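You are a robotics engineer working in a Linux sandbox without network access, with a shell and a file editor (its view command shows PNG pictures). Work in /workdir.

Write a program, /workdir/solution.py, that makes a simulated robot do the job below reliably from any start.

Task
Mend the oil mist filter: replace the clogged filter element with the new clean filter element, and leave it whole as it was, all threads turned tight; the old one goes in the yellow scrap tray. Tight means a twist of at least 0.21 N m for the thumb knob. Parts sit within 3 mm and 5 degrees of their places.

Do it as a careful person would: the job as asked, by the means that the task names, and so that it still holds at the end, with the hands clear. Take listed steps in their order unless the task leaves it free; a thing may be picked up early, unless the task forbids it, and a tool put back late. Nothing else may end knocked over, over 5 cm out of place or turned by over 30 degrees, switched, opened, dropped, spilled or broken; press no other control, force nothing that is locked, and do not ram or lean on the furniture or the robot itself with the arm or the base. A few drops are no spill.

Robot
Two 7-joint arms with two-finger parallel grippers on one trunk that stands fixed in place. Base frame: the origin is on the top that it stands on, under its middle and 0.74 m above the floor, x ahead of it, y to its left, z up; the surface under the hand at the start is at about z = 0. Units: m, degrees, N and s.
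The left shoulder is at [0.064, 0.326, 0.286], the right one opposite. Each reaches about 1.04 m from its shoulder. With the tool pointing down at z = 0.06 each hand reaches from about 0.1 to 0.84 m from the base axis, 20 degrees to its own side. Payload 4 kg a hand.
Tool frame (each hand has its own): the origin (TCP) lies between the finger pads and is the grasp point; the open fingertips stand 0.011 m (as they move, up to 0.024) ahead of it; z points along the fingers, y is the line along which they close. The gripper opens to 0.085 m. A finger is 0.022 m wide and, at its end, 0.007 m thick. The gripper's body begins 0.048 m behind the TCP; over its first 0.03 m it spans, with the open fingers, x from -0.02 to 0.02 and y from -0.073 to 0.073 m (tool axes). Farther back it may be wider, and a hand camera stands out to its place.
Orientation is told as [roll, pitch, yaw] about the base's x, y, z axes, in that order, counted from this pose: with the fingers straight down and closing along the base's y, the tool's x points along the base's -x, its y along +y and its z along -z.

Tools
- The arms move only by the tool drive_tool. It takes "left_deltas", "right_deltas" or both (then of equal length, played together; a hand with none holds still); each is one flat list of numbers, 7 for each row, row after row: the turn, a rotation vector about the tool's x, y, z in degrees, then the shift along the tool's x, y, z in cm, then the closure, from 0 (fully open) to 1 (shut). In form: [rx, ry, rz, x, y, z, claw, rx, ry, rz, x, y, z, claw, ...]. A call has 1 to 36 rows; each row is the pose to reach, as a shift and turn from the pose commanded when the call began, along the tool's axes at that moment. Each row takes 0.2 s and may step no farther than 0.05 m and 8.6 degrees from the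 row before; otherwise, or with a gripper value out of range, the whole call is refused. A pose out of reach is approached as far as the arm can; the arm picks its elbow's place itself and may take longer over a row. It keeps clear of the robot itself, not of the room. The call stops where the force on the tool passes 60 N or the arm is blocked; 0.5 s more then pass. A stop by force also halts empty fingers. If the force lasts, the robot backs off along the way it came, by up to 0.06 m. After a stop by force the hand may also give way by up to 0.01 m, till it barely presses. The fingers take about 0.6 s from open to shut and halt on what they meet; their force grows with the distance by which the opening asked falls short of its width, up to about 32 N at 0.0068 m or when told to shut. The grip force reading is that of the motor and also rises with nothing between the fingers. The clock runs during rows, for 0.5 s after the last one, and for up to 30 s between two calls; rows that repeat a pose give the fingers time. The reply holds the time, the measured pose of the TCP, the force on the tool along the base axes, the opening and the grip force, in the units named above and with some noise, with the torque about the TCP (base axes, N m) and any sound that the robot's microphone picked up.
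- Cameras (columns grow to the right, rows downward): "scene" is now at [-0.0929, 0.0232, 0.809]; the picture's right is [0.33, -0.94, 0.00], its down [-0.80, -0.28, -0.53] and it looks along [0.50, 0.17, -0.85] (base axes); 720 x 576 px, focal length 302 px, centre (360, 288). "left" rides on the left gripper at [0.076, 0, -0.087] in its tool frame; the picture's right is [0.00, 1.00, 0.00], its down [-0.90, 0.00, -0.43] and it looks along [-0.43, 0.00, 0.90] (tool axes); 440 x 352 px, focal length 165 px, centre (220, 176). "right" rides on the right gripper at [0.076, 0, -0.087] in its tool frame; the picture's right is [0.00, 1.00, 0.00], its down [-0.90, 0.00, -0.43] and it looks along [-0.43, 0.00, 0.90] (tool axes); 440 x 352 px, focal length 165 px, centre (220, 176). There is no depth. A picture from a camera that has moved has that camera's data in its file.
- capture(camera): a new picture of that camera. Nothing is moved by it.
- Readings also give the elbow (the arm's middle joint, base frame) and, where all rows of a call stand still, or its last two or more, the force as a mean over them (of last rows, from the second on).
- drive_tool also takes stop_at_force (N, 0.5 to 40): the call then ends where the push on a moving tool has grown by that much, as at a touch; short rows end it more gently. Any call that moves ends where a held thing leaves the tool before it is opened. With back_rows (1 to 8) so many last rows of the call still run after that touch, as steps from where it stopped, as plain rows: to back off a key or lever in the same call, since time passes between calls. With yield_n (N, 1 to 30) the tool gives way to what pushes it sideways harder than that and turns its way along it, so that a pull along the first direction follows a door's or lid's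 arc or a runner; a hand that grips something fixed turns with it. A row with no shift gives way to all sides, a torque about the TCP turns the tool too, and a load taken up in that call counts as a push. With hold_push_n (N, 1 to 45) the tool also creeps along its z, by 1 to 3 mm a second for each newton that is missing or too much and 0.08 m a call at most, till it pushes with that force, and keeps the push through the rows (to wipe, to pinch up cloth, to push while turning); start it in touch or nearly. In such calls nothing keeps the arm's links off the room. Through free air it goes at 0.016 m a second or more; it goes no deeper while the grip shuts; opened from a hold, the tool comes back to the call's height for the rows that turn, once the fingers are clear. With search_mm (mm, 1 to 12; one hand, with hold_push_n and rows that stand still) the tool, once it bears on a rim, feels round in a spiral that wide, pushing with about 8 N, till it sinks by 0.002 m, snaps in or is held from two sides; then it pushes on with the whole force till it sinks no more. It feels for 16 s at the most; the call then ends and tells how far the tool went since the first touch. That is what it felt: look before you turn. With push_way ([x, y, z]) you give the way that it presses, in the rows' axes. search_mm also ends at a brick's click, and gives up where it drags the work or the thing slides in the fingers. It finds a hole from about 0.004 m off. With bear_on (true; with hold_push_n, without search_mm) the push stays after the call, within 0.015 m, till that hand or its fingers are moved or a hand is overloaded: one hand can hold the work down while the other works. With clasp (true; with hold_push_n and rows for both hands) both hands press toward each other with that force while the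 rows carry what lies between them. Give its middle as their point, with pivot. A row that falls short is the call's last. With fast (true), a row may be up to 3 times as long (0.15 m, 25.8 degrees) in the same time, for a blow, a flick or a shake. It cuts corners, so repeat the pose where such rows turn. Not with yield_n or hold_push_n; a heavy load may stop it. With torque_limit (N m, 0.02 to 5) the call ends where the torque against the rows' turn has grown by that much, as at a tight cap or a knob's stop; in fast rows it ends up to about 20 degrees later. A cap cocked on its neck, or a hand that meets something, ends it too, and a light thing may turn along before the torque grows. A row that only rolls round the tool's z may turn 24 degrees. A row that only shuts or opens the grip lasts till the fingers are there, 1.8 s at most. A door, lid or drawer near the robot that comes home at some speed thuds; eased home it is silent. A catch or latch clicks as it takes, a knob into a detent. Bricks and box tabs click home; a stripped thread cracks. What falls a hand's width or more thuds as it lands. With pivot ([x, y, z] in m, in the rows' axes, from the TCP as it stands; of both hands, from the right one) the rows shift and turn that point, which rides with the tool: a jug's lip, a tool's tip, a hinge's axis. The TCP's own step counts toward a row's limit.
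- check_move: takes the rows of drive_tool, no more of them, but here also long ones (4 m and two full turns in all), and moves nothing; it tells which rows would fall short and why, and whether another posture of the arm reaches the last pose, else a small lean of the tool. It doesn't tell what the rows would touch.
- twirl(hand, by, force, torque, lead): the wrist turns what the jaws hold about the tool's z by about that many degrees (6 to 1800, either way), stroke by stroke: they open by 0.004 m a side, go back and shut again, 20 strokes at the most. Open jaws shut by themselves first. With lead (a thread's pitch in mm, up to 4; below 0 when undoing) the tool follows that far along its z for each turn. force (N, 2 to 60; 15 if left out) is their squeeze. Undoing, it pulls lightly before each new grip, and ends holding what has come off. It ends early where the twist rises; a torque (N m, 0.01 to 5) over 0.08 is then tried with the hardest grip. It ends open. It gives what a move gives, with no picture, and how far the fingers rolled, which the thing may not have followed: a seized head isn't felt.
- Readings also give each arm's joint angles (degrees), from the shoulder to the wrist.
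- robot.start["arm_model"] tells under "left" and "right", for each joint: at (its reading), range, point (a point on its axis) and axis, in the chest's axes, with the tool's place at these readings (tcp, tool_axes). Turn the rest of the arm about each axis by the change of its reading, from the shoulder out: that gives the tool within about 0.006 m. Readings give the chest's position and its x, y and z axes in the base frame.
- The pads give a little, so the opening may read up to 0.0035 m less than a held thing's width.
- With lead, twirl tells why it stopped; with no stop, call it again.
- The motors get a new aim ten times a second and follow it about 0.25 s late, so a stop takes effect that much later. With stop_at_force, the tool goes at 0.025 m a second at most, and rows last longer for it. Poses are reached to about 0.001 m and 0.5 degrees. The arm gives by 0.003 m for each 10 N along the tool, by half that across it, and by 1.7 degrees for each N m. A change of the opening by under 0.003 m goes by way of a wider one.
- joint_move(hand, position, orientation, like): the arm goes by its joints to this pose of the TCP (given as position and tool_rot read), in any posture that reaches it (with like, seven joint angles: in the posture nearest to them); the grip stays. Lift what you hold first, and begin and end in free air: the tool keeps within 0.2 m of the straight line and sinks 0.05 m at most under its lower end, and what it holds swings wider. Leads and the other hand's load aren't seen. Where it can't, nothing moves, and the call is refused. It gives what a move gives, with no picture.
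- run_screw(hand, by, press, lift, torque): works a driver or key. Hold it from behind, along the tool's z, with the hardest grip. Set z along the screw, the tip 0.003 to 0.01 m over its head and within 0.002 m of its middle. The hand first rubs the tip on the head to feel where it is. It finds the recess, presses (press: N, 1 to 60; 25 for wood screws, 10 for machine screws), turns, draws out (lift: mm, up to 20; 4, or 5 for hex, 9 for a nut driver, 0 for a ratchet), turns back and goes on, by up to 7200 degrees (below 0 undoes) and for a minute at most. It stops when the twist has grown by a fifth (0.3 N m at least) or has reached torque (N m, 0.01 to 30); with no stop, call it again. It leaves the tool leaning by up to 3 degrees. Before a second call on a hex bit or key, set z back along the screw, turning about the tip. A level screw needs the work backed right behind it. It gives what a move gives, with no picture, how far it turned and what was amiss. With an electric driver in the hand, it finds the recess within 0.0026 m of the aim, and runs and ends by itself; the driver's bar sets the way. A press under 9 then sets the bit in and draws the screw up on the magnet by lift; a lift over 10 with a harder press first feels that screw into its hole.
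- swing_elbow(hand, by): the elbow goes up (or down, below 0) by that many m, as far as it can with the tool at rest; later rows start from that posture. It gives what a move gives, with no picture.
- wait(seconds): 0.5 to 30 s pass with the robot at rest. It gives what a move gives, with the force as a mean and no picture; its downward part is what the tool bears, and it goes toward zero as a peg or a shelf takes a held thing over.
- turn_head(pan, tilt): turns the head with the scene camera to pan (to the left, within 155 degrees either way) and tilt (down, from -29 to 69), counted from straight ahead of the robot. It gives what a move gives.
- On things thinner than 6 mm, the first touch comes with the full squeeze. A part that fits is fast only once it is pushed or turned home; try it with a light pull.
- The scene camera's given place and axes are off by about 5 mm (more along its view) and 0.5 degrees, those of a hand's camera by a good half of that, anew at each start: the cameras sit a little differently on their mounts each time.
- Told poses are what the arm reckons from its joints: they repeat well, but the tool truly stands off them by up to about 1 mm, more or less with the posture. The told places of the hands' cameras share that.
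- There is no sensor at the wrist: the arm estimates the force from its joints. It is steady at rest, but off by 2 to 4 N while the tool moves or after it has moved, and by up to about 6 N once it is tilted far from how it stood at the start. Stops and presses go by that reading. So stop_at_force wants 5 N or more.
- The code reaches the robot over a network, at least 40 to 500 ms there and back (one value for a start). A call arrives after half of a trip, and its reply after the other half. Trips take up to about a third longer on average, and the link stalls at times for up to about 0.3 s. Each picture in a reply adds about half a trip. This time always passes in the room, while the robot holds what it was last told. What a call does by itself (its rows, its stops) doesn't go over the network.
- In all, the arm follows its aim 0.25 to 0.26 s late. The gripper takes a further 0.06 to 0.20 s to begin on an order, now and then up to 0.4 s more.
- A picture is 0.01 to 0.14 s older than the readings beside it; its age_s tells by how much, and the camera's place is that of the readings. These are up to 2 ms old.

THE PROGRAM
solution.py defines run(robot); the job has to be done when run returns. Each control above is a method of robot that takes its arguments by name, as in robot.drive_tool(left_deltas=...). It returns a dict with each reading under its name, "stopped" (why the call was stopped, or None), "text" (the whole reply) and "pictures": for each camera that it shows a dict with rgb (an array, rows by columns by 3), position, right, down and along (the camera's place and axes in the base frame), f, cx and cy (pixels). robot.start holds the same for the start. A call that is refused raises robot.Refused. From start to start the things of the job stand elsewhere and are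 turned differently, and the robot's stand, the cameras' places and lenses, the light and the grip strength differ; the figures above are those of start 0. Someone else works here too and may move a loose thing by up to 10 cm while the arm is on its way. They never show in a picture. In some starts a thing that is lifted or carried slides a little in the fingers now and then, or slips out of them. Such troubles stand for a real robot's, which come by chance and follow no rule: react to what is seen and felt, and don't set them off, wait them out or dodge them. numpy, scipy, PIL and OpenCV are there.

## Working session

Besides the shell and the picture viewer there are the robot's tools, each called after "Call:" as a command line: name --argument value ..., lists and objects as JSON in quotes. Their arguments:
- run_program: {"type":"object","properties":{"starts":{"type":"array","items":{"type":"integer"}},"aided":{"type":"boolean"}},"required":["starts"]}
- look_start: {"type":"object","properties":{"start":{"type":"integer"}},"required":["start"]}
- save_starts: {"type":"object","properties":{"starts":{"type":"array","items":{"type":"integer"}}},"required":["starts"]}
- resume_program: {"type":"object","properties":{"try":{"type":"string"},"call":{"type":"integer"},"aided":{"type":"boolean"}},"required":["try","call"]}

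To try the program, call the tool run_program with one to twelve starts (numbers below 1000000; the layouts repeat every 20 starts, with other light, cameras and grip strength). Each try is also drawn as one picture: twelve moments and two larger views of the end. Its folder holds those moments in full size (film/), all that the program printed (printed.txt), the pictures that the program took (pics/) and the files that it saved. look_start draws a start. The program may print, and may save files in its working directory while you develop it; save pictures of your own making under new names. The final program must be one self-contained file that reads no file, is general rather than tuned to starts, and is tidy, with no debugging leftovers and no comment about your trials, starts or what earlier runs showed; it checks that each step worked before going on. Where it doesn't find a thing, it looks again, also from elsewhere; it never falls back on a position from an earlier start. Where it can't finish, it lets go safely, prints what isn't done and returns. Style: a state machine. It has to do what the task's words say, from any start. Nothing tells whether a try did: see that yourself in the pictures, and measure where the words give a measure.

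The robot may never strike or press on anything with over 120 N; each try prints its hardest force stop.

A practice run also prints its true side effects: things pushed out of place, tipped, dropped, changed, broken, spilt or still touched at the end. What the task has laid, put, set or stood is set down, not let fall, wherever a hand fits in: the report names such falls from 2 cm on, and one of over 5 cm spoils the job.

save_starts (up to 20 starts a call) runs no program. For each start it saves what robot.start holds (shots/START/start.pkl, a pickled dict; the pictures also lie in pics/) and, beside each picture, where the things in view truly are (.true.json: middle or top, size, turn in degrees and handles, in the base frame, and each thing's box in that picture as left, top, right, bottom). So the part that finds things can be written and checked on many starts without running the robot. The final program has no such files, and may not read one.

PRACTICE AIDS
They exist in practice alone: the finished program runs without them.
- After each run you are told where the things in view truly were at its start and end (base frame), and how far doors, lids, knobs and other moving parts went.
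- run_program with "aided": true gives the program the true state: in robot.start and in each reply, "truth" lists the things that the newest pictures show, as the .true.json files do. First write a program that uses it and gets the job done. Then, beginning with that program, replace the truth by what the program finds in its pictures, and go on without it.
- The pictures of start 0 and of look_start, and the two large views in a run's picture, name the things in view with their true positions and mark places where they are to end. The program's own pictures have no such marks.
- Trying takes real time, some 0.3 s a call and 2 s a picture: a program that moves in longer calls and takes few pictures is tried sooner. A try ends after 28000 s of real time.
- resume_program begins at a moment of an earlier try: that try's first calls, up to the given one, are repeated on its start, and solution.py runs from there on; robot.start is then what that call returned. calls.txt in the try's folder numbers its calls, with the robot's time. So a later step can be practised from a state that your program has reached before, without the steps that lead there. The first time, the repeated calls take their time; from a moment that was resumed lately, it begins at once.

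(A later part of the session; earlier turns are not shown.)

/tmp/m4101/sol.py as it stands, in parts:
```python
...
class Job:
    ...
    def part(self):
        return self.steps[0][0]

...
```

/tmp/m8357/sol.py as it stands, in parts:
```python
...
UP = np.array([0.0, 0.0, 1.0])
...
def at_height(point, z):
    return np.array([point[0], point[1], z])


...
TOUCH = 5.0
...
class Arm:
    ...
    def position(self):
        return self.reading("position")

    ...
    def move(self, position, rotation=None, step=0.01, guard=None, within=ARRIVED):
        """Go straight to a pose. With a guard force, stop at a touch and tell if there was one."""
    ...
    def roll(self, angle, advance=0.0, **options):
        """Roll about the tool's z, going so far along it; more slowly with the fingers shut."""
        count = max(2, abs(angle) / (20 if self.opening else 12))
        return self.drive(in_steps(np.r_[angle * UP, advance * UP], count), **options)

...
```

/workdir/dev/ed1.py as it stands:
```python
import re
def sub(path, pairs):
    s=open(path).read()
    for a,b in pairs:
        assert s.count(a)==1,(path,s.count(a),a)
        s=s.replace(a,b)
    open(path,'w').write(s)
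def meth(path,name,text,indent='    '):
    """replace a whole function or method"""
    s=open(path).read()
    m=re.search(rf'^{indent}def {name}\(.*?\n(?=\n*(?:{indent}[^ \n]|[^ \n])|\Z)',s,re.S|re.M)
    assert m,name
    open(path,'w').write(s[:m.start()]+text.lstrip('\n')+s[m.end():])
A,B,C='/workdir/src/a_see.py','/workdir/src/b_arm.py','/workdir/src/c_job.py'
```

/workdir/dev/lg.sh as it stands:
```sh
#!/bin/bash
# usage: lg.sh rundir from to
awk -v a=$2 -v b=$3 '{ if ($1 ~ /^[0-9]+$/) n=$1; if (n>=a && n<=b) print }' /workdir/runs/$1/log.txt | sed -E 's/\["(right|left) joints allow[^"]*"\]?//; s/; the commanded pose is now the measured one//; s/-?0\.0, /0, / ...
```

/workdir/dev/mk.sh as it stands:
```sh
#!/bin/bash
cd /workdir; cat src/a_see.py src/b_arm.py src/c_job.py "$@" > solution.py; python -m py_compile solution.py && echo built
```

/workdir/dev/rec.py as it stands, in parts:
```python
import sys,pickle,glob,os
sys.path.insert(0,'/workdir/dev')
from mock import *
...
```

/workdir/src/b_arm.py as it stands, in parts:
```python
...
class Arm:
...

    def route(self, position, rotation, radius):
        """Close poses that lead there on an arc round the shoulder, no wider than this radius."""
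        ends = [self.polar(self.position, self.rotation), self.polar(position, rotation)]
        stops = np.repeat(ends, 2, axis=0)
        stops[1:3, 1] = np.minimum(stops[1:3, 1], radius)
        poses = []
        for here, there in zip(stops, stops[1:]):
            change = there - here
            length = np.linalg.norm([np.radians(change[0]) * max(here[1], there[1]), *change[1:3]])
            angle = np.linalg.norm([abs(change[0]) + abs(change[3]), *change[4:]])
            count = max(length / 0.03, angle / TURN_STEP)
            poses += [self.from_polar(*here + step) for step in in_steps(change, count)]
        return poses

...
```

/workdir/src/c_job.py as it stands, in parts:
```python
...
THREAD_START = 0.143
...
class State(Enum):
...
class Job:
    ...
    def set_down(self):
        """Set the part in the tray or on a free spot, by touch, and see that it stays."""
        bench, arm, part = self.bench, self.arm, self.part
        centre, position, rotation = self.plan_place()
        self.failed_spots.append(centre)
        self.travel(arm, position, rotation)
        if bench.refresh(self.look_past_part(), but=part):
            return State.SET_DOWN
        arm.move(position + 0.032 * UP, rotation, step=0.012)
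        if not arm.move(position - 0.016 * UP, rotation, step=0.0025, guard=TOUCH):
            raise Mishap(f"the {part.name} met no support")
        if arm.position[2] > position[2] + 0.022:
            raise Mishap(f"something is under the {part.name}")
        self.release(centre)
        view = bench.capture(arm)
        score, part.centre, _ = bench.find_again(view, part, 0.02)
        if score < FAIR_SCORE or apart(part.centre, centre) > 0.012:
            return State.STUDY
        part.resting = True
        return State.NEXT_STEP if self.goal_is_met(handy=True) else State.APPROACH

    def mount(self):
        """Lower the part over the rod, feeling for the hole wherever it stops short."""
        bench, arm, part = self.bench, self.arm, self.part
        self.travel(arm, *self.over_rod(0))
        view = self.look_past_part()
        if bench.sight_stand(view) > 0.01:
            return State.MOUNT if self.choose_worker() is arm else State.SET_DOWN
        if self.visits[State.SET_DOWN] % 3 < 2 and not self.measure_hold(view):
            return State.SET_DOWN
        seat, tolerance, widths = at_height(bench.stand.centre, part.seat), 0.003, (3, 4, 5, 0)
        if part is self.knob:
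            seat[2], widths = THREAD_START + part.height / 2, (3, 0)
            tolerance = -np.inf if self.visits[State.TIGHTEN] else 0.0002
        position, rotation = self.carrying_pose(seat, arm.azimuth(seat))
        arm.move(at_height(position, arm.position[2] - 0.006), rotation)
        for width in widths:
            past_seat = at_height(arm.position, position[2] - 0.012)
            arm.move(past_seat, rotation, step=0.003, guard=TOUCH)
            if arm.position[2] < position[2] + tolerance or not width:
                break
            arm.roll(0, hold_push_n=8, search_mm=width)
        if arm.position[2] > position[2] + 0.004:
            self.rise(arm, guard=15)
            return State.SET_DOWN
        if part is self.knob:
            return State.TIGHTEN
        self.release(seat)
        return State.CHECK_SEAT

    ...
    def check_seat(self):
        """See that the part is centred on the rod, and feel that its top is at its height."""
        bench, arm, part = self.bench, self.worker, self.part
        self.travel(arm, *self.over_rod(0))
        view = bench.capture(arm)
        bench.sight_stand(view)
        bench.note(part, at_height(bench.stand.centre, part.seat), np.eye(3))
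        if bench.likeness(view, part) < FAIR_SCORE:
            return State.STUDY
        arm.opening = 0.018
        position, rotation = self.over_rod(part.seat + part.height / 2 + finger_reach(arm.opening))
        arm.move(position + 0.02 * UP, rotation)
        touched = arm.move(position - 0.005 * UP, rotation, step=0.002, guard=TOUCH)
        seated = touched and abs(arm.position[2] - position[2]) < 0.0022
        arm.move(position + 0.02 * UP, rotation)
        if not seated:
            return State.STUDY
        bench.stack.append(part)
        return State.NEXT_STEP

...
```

```bash
cd /workdir; cat > /tmp/e.py <<'E'
import sys;sys.path.insert(0,'/workdir/dev')
from ed1 import *
sub(B,[
('''    def route(self, position, rotation, radius):
''','''    def feel_down(self, position, rotation, beyond, step):
        """Sink to a touch that is due in this pose; an early one may be noise, so it is retried."""
        for _ in range(4):
            before = self.position[2]
            touched = self.move(position - beyond * UP, rotation, step=step, guard=TOUCH)
            if not position[2] + 0.002 < self.position[2] < before - 0.001:
                break
        return touched

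    def route(self, position, rotation, radius):
''')])
sub(C,[
("        if not arm.move(position - 0.016 * UP, rotation, step=0.0025, guard=TOUCH):","        if not arm.feel_down(position, rotation, beyond=0.016, step=0.0025):"),
("        touched = arm.move(position - 0.005 * UP, rotation, step=0.002, guard=TOUCH)","        touched = arm.feel_down(position, rotation, beyond=0.005, step=0.002)"),
("""        seat, tolerance, widths = at_height(bench.stand.centre, part.seat), 0.003, (3, 4, 5, 0)
        if part is self.knob:
            seat[2], widths = THREAD_START + part.height / 2, (3, 0)
            tolerance = -np.inf if self.visits[State.TIGHTEN] else 0.0002
""","""        seat, tolerances = at_height(bench.stand.centre, part.seat), (0.003, 0.004, 0.008, 0.008)
        if part is self.knob:
            seat[2] = THREAD_START + part.height / 2
            tolerances = -np.inf if self.visits[State.TIGHTEN] else 0.0002, 0.004
"""),
("""        for width in widths:
            past_seat = at_height(arm.position, position[2] - 0.012)
            arm.move(past_seat, rotation, step=0.003, guard=TOUCH)
            if arm.position[2] < position[2] + tolerance or not width:
                break
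            arm.roll(0, hold_push_n=8, search_mm=width)
        if arm.position[2] > position[2] + 0.004:
""","""        for attempt, tolerance in enumerate(tolerances):
            if attempt:
                arm.roll(0, hold_push_n=8, search_mm=2 + attempt)
            arm.feel_down(at_height(arm.position, position[2]), rotation, beyond=0.012, step=0.003)
            if arm.position[2] < position[2] + tolerance:
                break
        else:
"""),
])
E
python /tmp/e.py; cat runs/024_start94/printed.txt | cut -c1-400; grep -n twirl runs/024_start94/log.txt | cut -c1-600; cat /tmp/plan.py; cat dev/faults.py; cat dev/t24.py; dev/lg.sh 024_start94 345 420 200
```

```text
probe [(0.9, 0.52, 0), (1.9, 0.54, 2), (2.0, 0.54, 3)] 32.9
The filter is whole and tight, with the clean element; the old one is in the tray.
447 calls 1117 s: survey calibrate search study S approach unscrew lift set_down | S S S S S M M agl mount check_seat study M M M agl mount tighten check_seat | approach | finish
499:418    R twirl by=720 force=20 torque=0.45 lead=1.0 -> t 879 [0.2212, 0.3127, 0.1614] [0.0, 0.0, 96.7] F [1.2, -1.4, 2.7] Tz 0.11 w 0.0439 j3 19 the twist at the wrist rose to the torque asked for ['fingers rolled: 334.0', 'strokes: 4']

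PROBE=list(range(20))

_ST={0: {'filter stand': [0.258, 0.086], 'yellow scrap tray': [0.361, -0.146], 'spares board': [0.309, 0.406]}, 1: {'filter stand': [0.246, 0.137], 'yellow scrap tray': [0.322, -0.096], 'spares board': [0.277, 0.402]}, 2: {'filter stand': [0.194, 0.116], 'yellow scrap tray': [0.342, -0.137], 'spares board': [0.339, 0.399]}, 3: {'filter stand': [0.239, 0.078], 'yellow scrap tray': [0.205, -0.149], 'spares board': [0.231, 0.453]}, 4: {'filter stand': [0.306, 0.116], 'yellow scrap tray': [0.361, -0.086], 'spares board': [0.302, 0.478]}, 5: {'filter stand': [0.219, 0.067], 'yellow scrap tray': [0.294, -0.164], 'spares board': [0.305, 0.364]}, 6: {'filter stand': [0.343, 0.25], 'yellow scrap tray': [0.372, -0.064], 'spares board': [0.308, 0.56]}, 7: {'filter stand': [0.238, 0.161], 'yellow scrap tray': [0.289, -0.177], 'spares board': [0.301, 0.357]}, 8: {'filter stand': [0.236, 0.19], 'yellow scrap tray': [0.322, -0.154], 'spares board': [0.296, 0.383]}, 9: {'filter stand': [0.206, 0.034], 'yellow scrap tray': [0.213, -0.165], 'spares board': [0.274, 0.393]}, 10: {'filter stand': [0.227, 0.23], 'yellow scrap tray': [0.309, -0.14], 'spares board': [0.325, 0.45]}, 11: {'filter stand': [0.274, 0.145], 'yellow scrap tray': [0.339, -0.158], 'spares board': [0.302, 0.413]}, 12: {'filter stand': [0.212, 0.084], 'yellow scrap tray': [0.278, -0.143], 'spares board': [0.248, 0.362]}, 13: {'filter stand': [0.371, 0.191], 'yellow scrap tray': [0.343, -0.156], 'spares board': [0.335, 0.42]}, 14: {'filter stand': [0.221, 0.312], 'yellow scrap tray': [0.272, -0.025], 'spares board': [0.275, 0.535]}, 15: {'filter stand': [0.333, 0.059], 'yellow scrap tray': [0.368, -0.19], 'spares board': [0.318, 0.381]}, 16: {'filter stand': [0.244, 0.15], 'yellow scrap tray': [0.348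, -0.09], 'spares board': [0.331, 0.512]}, 17: {'filter stand': [0.227, 0.169], 'yellow scrap tray': [0.254, -0.082], 'spares board': [0.27, 0.507]}, 18: {'filter stand': [0.36, 0.225], 'yellow scrap tray': [0.309, -0.087], 'spares board': [0.365, 0.429]}, 19: {'filter stand': [0.246, 0.08], 'yellow scrap tray': [0.292, -0.176], 'spares board': [0.251, 0.406]}}

MAXCALLS=1100;MAXTIME=3600
PLANS={};PROBE=[]
def setup(j,p):
    t=p.start['truth'];t={x['name']:x for x in (t.get('things',t) if isinstance(t,dict) else t)}
    n=min(_ST,key=lambda k:sum(np.linalg.norm(np.subtract(v,t[q]['centre'][:2])) for q,v in _ST[k].items() if q in t))
    plan=list(PLANS.get(n,[]));L('PLAN',n,plan)
    lift=j.lift
    def lifted():
        nxt=lift()
        for f in plan:
            kind,name,goal=f[:3]
            if name in j.part.name and j.goal.name==goal and nxt is not State.TURN_UP:
                plan.remove(f);L('FAULT',f)
                if kind=='flip':
                    j.part.strayed=True;return State.TURN_UP
                where,off,z,tilt=f[3:];a=j.arm
                c={'stand':j.bench.stand.centre,'tray':j.bench.tray.centre}.get(where)
                if c is None: c=j.bench.free_spots(j.part,j.worker)[0]
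                c=c+turn('z',a.azimuth(c))@[*off,0];R=facing(a.azimuth(c))
                j.travel(a,c,R);R=R@turn('y',tilt);j.pass_over(a,c,R)
                try: a.move(at_height(c,z)-R@j.hold[0],R)
                except Mishap: pass
                a.grip(WIDE_OPEN);a.move(at_height(a.position,.22));a.move(a.position,facing(a.azimuth(c)));a.grip(0)
                raise Mishap('injected drop')
        return nxt
    j.lift=lifted
    fin=j.finish
    def probe():
        a=j.arm=j.worker;j.part=j.knob;j.width=j.knob.diameter
        def ky(): p.capture(camera=a.side);return p.T['thumb knob']['yaw']
        j.travel(a,*j.over_rod(0));tw=(ky()-a.reading('tool_rot')[2])%45-22.5
        j.close_on_part(*j.over_rod(j.grasp_height(j.knob),tw));o=[];k0=ky()
        for k in range(3):
            y0=a.reading('tool_rot')[2];a.roll(2.0);o.append((round(float((y0-a.reading('tool_rot')[2]+180)%360-180),1),float(a.reading('wrist_torque')[2]),int((k0-ky()+180)%360-180)))
        w=a.reading('gripper_force');a.grip(.05);_bi.print('probe',o,w)
        return fin()
    if n in PROBE: j.finish=probe
from t21 import *
for a in sys.argv[1:]:
    d,n=a.split(':');d='runs/'+d;G=list(groups(d));key,g,T=next(x for x in G if x[1][0][0]>=int(n));name=partof(key)
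    later=[c[4][name] for c in captures(d) if c[0]>=g[0][0] and name in c[4]];T[name]=later[0]
    tc=np.array(T[name]['centre']);at=np.array(key.split('[')[1].split(']')[0].split(),float);m=mount_of(d)
    j,p=setup_job(g[0],T,m,name);V=[viewof((*c[:4],T),m) for c in g];b=j.bench
    b.masked(V,p);print(a,tc*1000)
    for tilt,yaws in ((0,[0]),(180,[0]),(22,range(0,360,60)),(60,range(0,360,30)),(90,range(0,180,15))):
        best=None
        for yaw in yaws:
            R=turn('yz',[tilt,yaw])
            s,c,_=search(V,p,b.around(at,.13,.005,[half_height(p,R)+PLATE_TOP]),[R],.004)
            if best is None or s>best[0]: best=s,c,R
        s2,c2,R2=refine(V,p,best[1],best[2],rise=.005,tilt=0 if is_level(best[2]) else 12,spin=12)
        print('  ',tilt,round(float(best[0]),2),(best[1]-tc)*1000,round(float(s2),2),(c2-tc)*1000)
345 R drive ([0.2,0,-0.16,0,-0.02,5.03,1.0],17) saf=5.0 -> t 677 [0.2219,0.3133,0.1602] [0,0.4,-103.8] F [0.6,-0.4,2.9] Tz 0.06 w 0.0578 j3 -2 stopped in row 11: the force on the tool changed by as mu
346 R drive ([0,0,0,0,0,0,1.0],2) hold_push_n=8 search_mm=3 -> t 686 [0.2206,0.3145,0.1476] [0.1,0.5,-104.1] F [2.1,-3.1,1.7] Tz 0.05 w 0.0571 j3 -2 stopped in row 2: it sank and bears again,or is hel
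347 R drive ([0.1,-0.5,0.04,-0.01,0,1.21,1.0],5) saf=5.0 -> t 687 [0.2206,0.3144,0.1475] [0,0.7,-104.1] F [1.7,-0.5,3.3] Tz -0.04 w 0.0571 j3 -2 stopped in row 4: the force on the tool changed by as m
348 R drive ([0,0,0,0,0,0,0.11],1) -> t 688 [0.2206,0.3145,0.1474] [0.2,0.2,-104.1] F [0.7,-0.6,2.9] Tz -0.03 w 0.0759 j3 -2 
349 R drive ([0,0,0,0.02,0.02,-5.0,0.11],4) -> t 690 [0.2206,0.3146,0.1978] [0.2,0.3,-104.0] F [1.4,-0.4,0.7] Tz -0.19 w 0.0759 j3 -2 
350 R drive ([0,0,0,0,0,0,0.0],1) -> t 691 [0.2206,0.3145,0.1973] [0.2,0.2,-104.0] F [-0.1,-1.1,2.2] Tz -0.23 w 0.0851 j3 -2 
== CHECK_SEAT vent hood ROD [0.222 0.3126 0.1315] [0. 0. 1.] stand [0.222 0.3126 0. ] hold None rt 779
351 R drive ([0.2,-0.2,0.14,-0.15,0.18,0.73,0.0],1) -> t 692 [0.222,0.3123,0.1899] [-0.3,0,-104.0] F [-0.8,0.4,2.7] Tz -0.05 w 0.0851 j3 -3 
352 capture right true [0.221,0.313,0.131] [0.126,0.137] tilt 0 yaw 179.0 stand [0.221,0.312] -153.0
353 R drive ([-0.3,0,0.14,0.03,-0.01,0.89,0.79],1) -> t 694 [0.2219,0.3125,0.1815] [0.2,0.1,-104.5] F [1.8,0.2,2.0] Tz -0.07 w 0.0182 j3 -2 
354 R drive ([0.2,-0.1,-0.36,0.01,0,2.55,0.79],13) saf=5.0 -> t 697 [0.2219,0.3125,0.162] [0.1,0.1,-104.0] F [1.5,0.3,3.5] Tz 0.19 w 0.0182 j3 -3 stopped in row 12: the force on the tool changed by as
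355 R drive ([0.1,-0.1,0.14,0.02,0.01,-1.9,0.79],2) -> t 698 [0.2221,0.3131,0.1808] [0.2,0.2,-104.0] F [-0.2,-1.4,2.3] Tz -0.07 w 0.0182 j3 -3 
== NEXT_STEP vent hood ROD [0.222 0.3126 0.1315] [0. 0. 1.] stand [0.222 0.3126 0. ] hold None rt 786
== APPROACH thumb knob ROD [0.3379 0.2015 0.0095] [0. 0. 1.] stand [0.222 0.3126 0. ] hold None rt 786
356 R drive ([0,0,0,0,0,-0.92,0.79],1) -> t 699 [0.2222,0.3128,0.1902] [0.2,0.2,-104.0] F [0.7,0.4,0.8] Tz 0.1 w 0.0182 j3 -3 
357 R drive ([0.18,-0.22,13.6,-8.0,13.92,0.04,0.0],6) -> t 701 [0.337,0.2009,0.1893] [-0.5,-0.4,-117.6] F [0.5,-2.4,1.6] Tz 0.1 w 0.0851 j3 -1 
358 capture right true [0.337,0.201,0.01] [0,0.019] tilt 0 yaw -157.0 stand [0.221,0.312] -153.0
359 R drive ([-0.5,0.4,-0.01,0.24,0.18,11.9,0.0],8) -> t 703 [0.3389,0.2021,0.0699] [0.4,-0.1,-117.7] F [0.7,-1.0,2.5] Tz -0.02 w 0.0851 j3 -1 
360 capture right true [0.337,0.201,0.01] [0,0.019] tilt 0 yaw -157.0 stand [0.221,0.312] -153.0
== GRASP thumb knob ROD [0.338 0.2014 0.0095] [0. 0. 1.] stand [0.222 0.3126 0. ] hold None rt 791
361 R drive ([0.4,0.1,-0.1,-0.1,-0.06,1.97,0.42],2) -> t 705 [0.3382,0.2014,0.0509] [-0.3,0.1,-117.7] F [-0.2,-0.6,1.3] Tz 0.18 w 0.0492 j3 -2 
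362 R drive ([-0.3,-0.1,-0.1,-0.01,0,2.57,0.42],7) saf=8 -> t 707 [0.3385,0.2019,0.0253] [0.4,0,-117.7] F [0.6,1.9,3.5] Tz -0.02 w 0.0492 j3 -1 
363 R drive ([0,0,0,0,0,0,1.0],1) -> t 708 [0.3386,0.2018,0.0252] [0.4,0,-117.7] F [0.9,1.1,4.0] Tz -0.04 w 0.032 j3 -1 
== LIFT thumb knob ROD [0.338 0.2014 0.0095] [0. 0. 1.] stand [0.222 0.3126 0. ] hold [-0.0006 -0. 0.0157] rt 794
364 R drive ([0,0,0,0,0.12,-17.0,1.0],9) -> t 711 [0.3391,0.2012,0.1958] [0.4,0,-117.7] F [-0.3,0.2,2.3] Tz 0.01 w 0.032 j3 -2 
== MOUNT thumb knob ROD [0.338 0.2014 0.0095] [0. 0. 1.] stand [0.222 0.3126 0. ] hold [-0.0006 -0. 0.0157] rt 797
365 R drive ([0.4,0.05,-13.56,4.42,-15.55,-0.05,1.0],6) -> t 712 [0.2219,0.3125,0.1959] [-0.2,0.1,-103.9] F [0.8,-1.6,3.3] Tz -0.09 w 0.032 j3 -5 
366 capture right true [0.222,0.312,0.18] [0.17,0.19] tilt 1 yaw -143.0 stand [0.221,0.312] -153.0
367 R drive ([-0.2,-0.1,0.3,0.12,0.08,0.6,1.0],1) -> t 714 [0.2229,0.3131,0.1892] [-0.2,0.2,-104.5] F [-0.3,-2.2,3.6] Tz 0.02 w 0.032 j3 -4 
368 R drive ([-0.2,-0.2,-0.3,-0.01,0.01,3.3,1.0],12) saf=5.0 -> t 716 [0.2226,0.3132,0.1704] [0,-0.1,-104.1] F [-0.4,-0.3,1.7] Tz 0.04 w 0.032 j3 -4 stopped in row 10: the force on the tool changed by
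369 R drive ([0,0,0,0,0,0,1.0],2) hold_push_n=8 search_mm=3 -> t 724 [0.2213,0.3135,0.1674] [0.3,-0.3,-104.4] F [1.2,-1.1,4.2] Tz 0.22 w 0.0317 j3 -4 stopped in row 2: it sank and bears again,or is he
370 R drive ([0.3,0.3,-0.2,0.01,-0.01,1.12,1.0],4) saf=5.0 -> t 725 [0.2213,0.3135,0.1674] [0.3,-0.3,-104.4] F [2.1,-1.1,4.7] Tz 0.2 w 0.0317 j3 -4 stopped in row 3: the force on the tool changed by a
== TIGHTEN thumb knob ROD [0.2217 0.3119 0.1802] [ 0.003 -0.0025 1. ] stand [0.2228 0.3129 0. ] hold [-0.0006 0. 0.0157] rt 823
371 R drive ([0,0,125.0,0,0,0.15,1.0],11) -> t 728 [0.2213,0.3125,0.167] [0,0.6,130.6] F [2.2,-3.0,6.9] Tz -0.06 w 0.0317 j3 17 
372 R drive ([0,0,0,0,0,-0.5,1.0],2) -> t 730 [0.2213,0.3125,0.1671] [0.1,0.7,130.7] F [2.4,-1.6,-3.5] Tz -0.11 w 0.0317 j3 17 
373 R drive ([0,0,0,0,0,0.5,1.0],2) -> t 731 [0.2213,0.3125,0.1671] [0.1,0.7,130.7] F [2.2,-5.5,1.0] Tz -0.18 w 0.0317 j3 17 
374 R drive ([0,0,0,0,0,0,0.49],1) -> t 732 [0.2212,0.3125,0.1672] [0,0.6,130.8] F [1.1,-2.6,1.2] Tz -0.03 w 0.0432 j3 17 
375 R drive ([0,-0.6,0,0.08,-0.14,-0.07,0.49],1) -> t 733 [0.2224,0.3143,0.1668] [0,-0.5,130.8] F [0.1,-0.1,2.6] Tz -0.07 w 0.0432 j3 17 
376 R drive ([0,0,-170,0,0,0,0.49],9) -> t 737 [0.2231,0.3143,0.1659] [0,0.4,-59.1] F [1.5,-0.2,2.1] Tz -0.03 w 0.0432 j3 -47 
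377 R drive ([0,0,0,0,0,0,1.0],1) -> t 738 [0.2212,0.3129,0.1669] [-0.4,0.3,-59.3] F [0.8,-5.2,1.6] Tz -0.11 w 0.0304 j3 -47 
378 R drive ([0,0,170,0,0,0.05,1.0],15) torque_limit=0.3 -> t 742 [0.222,0.3119,0.1665] [-0.1,-0.3,130.6] F [-3.1,-8.7,1.0] Tz 0.04 w 0.03 j3 -20 
379 R drive ([0,0,0,0,0,0,0.49],1) -> t 744 [0.2221,0.3118,0.1664] [0,-0.3,130.3] F [0.5,1.9,1.3] Tz 0.04 w 0.0436 j3 -19 
380 R drive ([0,0,-170,0,0,0,0.49],9) -> t 747 [0.2233,0.3136,0.1659] [-0.2,0.4,-59.2] F [1.5,-1.2,3.6] Tz -0.1 w 0.0436 j3 -52 
381 R drive ([0,0,0,0,0,0,1.0],1) -> t 748 [0.2212,0.313,0.1662] [-0.4,0.3,-59.2] F [-2.9,-4.9,3.7] Tz -0.13 w 0.0304 j3 -52 
382 R drive ([0,0,170,0,0,0.05,1.0],15) torque_limit=0.3 -> t 752 [0.2215,0.3122,0.1659] [0.1,-0.5,130.7] F [-0.1,-3.2,1.0] Tz -0.03 w 0.03 j3 -26 
383 R drive ([0,0,0,0,0,0,0.49],1) -> t 753 [0.2223,0.3134,0.1656] [0.1,-0.5,130.7] F [2.1,-1.2,0.9] Tz -0.08 w 0.0436 j3 -26 
384 R drive ([0,0,-170,0,0,0,0.49],9) -> t 757 [0.2232,0.3139,0.166] [-0.2,0.4,-59.3] F [1.2,-1.5,1.2] Tz 0.01 w 0.0436 j3 -58 
385 R drive ([0,0,0,0,0,0,1.0],1) -> t 758 [0.2213,0.3131,0.1656] [-0.5,0.4,-59.3] F [-1.8,-4.0,4.7] Tz -0.02 w 0.0314 j3 -58 
386 R drive ([0,0,170,0,0,0.05,1.0],15) torque_limit=0.3 -> t 762 [0.2214,0.3124,0.1652] [-0.1,-0.4,130.8] F [-1.2,-5.9,1.8] Tz -0.11 w 0.0314 j3 -34 
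387 R drive ([0,0,0,0,0,0,0.49],1) -> t 764 [0.2214,0.3124,0.1652] [-0.2,-0.4,130.8] F [0,-1.5,1.2] Tz -0.08 w 0.0429 j3 -34 
388 R drive ([0,0,-170,0,0,0,0.49],9) -> t 768 [0.2231,0.3142,0.1651] [0,0.2,-58.9] F [1.5,-1.2,3.6] Tz -0.15 w 0.0429 j3 -58 
389 R drive ([0,0,0,0,0,0,1.0],1) -> t 769 [0.2212,0.3131,0.1651] [-0.3,0.2,-59.0] F [-2.0,-4.0,4.0] Tz 0.02 w 0.032 j3 -58 
390 R drive ([0,0,170,0,0,0.05,1.0],15) torque_limit=0.3 -> t 773 [0.2216,0.312,0.1649] [-0.3,-0.4,130.8] F [0.6,-7.0,5.3] Tz -0.14 w 0.032 j3 -36 
391 R drive ([0,0,0,0,0,0,0.49],1) -> t 774 [0.2216,0.312,0.1649] [-0.3,-0.4,130.8] F [2.5,0.8,3.0] Tz -0.09 w 0.0436 j3 -36 
392 R drive ([0,0,-170,0,0,0,0.49],9) -> t 778 [0.2234,0.3139,0.1642] [-0.1,0.4,-59.1] F [1.7,-0.5,1.4] Tz 0.03 w 0.0436 j3 -61 
393 R drive ([0,0,0,0,0,0,1.0],1) -> t 780 [0.2211,0.3128,0.1645] [-0.4,0.3,-59.1] F [-0.1,-5.2,3.9] Tz -0.03 w 0.0317 j3 -61 
394 R drive ([0,0,170,0,0,0.05,1.0],15) torque_limit=0.3 -> t 784 [0.2217,0.3122,0.164] [-0.1,-0.3,130.9] F [-0.4,-4.3,4.9] Tz -0.07 w 0.0317 j3 -38 
395 R drive ([0,0,0,0,0,0,0.49],1) -> t 786 [0.2217,0.3122,0.1639] [-0.2,-0.3,130.6] F [0.9,-2.3,3.8] Tz -0.07 w 0.0432 j3 -38 
396 R drive ([0,0,-170,0,0,0,0.49],9) -> t 789 [0.2226,0.3136,0.1634] [-0.1,0.2,-59.1] F [1.5,0.6,1.8] Tz -0.12 w 0.0432 j3 -61 
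397 R drive ([0,0,0,0,0,0,1.0],1) -> t 791 [0.2212,0.313,0.1647] [-0.3,0.1,-59.2] F [-1.2,-3.7,2.8] Tz -0.09 w 0.03 j3 -61 
398 R drive ([0,0,170,0,0,0.05,1.0],15) torque_limit=0.3 -> t 794 [0.2216,0.3125,0.1642] [-0.1,-0.3,130.9] F [-2.3,-5.8,4.9] Tz 0.1 w 0.03 j3 -40 
399 R drive ([0,0,0,0,0,0,0.49],1) -> t 796 [0.2217,0.3123,0.1641] [-0.2,-0.3,130.8] F [-0.4,-1.1,2.2] Tz 0.02 w 0.0436 j3 -40 
400 R drive ([0,0,-170,0,0,0,0.49],9) -> t 800 [0.2224,0.3134,0.1635] [-0.1,0.2,-59.5] F [-1.3,1.0,2.0] Tz -0.15 w 0.0436 j3 -64 
401 R drive ([0,0,0,0,0,0,1.0],1) -> t 802 [0.2213,0.3129,0.1639] [-0.3,0.4,-59.0] F [-2.7,-5.0,2.8] Tz -0.12 w 0.0304 j3 -65 
402 R drive ([0,0,170,0,0,0.05,1.0],15) torque_limit=0.3 -> t 806 [0.2214,0.3127,0.1634] [0.1,-0.3,131.0] F [-2.5,-6.4,3.7] Tz 0.06 w 0.0304 j3 -41 
403 R drive ([0,0,0,0,0,0,0.49],1) -> t 808 [0.2214,0.3125,0.1632] [0,-0.3,131.0] F [1.1,-0.6,1.9] Tz 0.05 w 0.0429 j3 -41 
404 R drive ([0,0,-170,0,0,0,0.49],9) -> t 811 [0.2237,0.3136,0.1631] [0,0.3,-59.0] F [1.4,0.5,1.4] Tz -0.05 w 0.0429 j3 -65 
405 R drive ([0,0,0,0,0,0,1.0],1) -> t 812 [0.2214,0.3126,0.1637] [-0.2,0.2,-59.0] F [-1.1,-4.6,3.5] Tz -0.14 w 0.0317 j3 -65 
406 R drive ([0,0,170,0,0,0.05,1.0],15) torque_limit=0.3 -> t 817 [0.2215,0.3124,0.1632] [-0.1,-0.2,131.0] F [-2.2,-3.4,3.2] Tz 0.0 w 0.0317 j3 -42 
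407 R drive ([0,0,0,0,0,0,0.49],1) -> t 818 [0.2211,0.3123,0.1632] [-0.2,-0.2,130.9] F [1.7,0.3,2.1] Tz -0.06 w 0.0432 j3 -41 
408 R drive ([0,0,-170,0,0,0,0.49],9) -> t 822 [0.223,0.3137,0.1625] [0,0.3,-58.9] F [2.1,-1.3,5.3] Tz -0.05 w 0.0432 j3 -64 
409 R drive ([0,0,0,0,0,0,1.0],1) -> t 824 [0.2212,0.3129,0.1624] [-0.1,0.1,-59.4] F [-2.2,-3.7,2.8] Tz -0.01 w 0.0317 j3 -65 
410 R drive ([0,0,170,0,0,0.05,1.0],15) torque_limit=0.3 -> t 827 [0.2216,0.3121,0.1619] [-0.2,-0.4,130.9] F [-1.2,-4.5,1.1] Tz -0.02 w 0.0317 j3 -42 
411 R drive ([0,0,0,0,0,0,0.49],1) -> t 829 [0.2216,0.3121,0.1618] [-0.3,-0.4,130.9] F [0.3,-0.8,1.5] Tz 0.0 w 0.0436 j3 -42 
412 R drive ([0,0,-170,0,0,0,0.49],9) -> t 833 [0.2229,0.3138,0.1621] [0.1,0.2,-59.0] F [-0.3,-0.1,1.3] Tz -0.02 w 0.0436 j3 -65 
413 R drive ([0,0,0,0,0,0,1.0],1) -> t 834 [0.2213,0.3129,0.1629] [-0.4,0.2,-59.1] F [-0.8,-2.8,6.1] Tz -0.02 w 0.0314 j3 -65 
414 R drive ([0,0,170,0,0,0.05,1.0],15) torque_limit=0.3 -> t 839 [0.2216,0.3125,0.1624] [0,-0.5,131.0] F [-0.8,-4.7,4.0] Tz -0.17 w 0.0314 j3 -43 
415 R drive ([0,0,0,0,0,0,0.49],1) -> t 841 [0.2216,0.3124,0.1624] [-0.1,-0.5,130.8] F [0.8,1.8,2.7] Tz -0.22 w 0.0429 j3 -43 
416 R drive ([0,0,-125.0,0,0,0,0.49],7) -> t 844 [0.2234,0.3138,0.1613] [-0.4,0.1,-104.3] F [1.0,0,2.1] Tz -0.09 w 0.0429 j3 -62 
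417 R swing by=0.3 -> t 847 [0.2225,0.3139,0.1616] [-0.4,0.2,-104.3] F [-0.7,-0.8,2.6] Tz -0.08 w 0.0429 j3 -10 ['right hand out of reach,approached as far as the arm can: row 1']
418 R twirl by=720 force=20 torque=0.45 lead=1.0 -> t 879 [0.2212,0.3127,0.1614] [0,0,96.7] F [1.2,-1.4,2.7] Tz 0.11 w 0.0439 j3 19 the twist at the wrist rose to the torque asked for ['fingers rolled
== CHECK_SEAT thumb knob ROD [0.2228 0.3129 0.1474] [0. 0. 1.] stand [0.2228 0.3129 0. ] hold None rt 1077
419 R drive ([0,0,0,0,0,-2.86,0.42],1) -> t 880 [0.2217,0.3125,0.1902] [0,-0.1,96.7] F [-0.5,0.8,2.0] Tz 0.05 w 0.0488 j3 19 
420 R drive ([-0.01,0.02,-41.5,15.2,5.76,-0.02,0.0],12) -> t 883 [0.1822,0.155,0.19] [-0.2,0.1,138.5] F [-0.4,-0.6,-0.8] Tz 0.02 w 0.0851 j3 9 
```

```bash
cd /workdir; export OMP_NUM_THREADS=1; (timeout 500 python -W ignore dev/mock.py 0 > /tmp/a0 2>&1 & timeout 500 python -W ignore dev/mock.py 1 > /tmp/a1 2>&1; wait); tail -5 /tmp/a0 /tmp/a1 2>/dev/null | cut -c1-300; cat /tmp/a0 /tmp/a1 | tail -8 | cut -c1-300; echo "PROBE=[]" > /tmp/plan.py; dev/mk.sh dev/wrap.py dev/faults.py /tmp/plan.py; awk 'length>100' src/*.py
```

```text
The filter is whole and tight, with the clean element; the old one is in the tray.
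0 () OK 346 calls 2 jm 16 s survey calibrate remap search study agl set_down | approach unscrew lift set_down | agl set_down | agl set_down | agl set_down | agl set_down | agl set_down | agl mount check_seat | agl mount check_seat | agl mount check_seat | agl mount check_seat | agl mount check_seat 
The filter is whole and tight, with the clean element; the old one is in the tray.
1 () OK 367 calls 2 jm 16 s survey calibrate remap search study agl turn_up set_down | approach unscrew lift set_down | agl set_down | agl set_down | agl set_down | agl set_down | agl set_down | agl mount check_seat | agl mount check_seat | agl mount check_seat | agl mount check_seat | agl mount che
built
```

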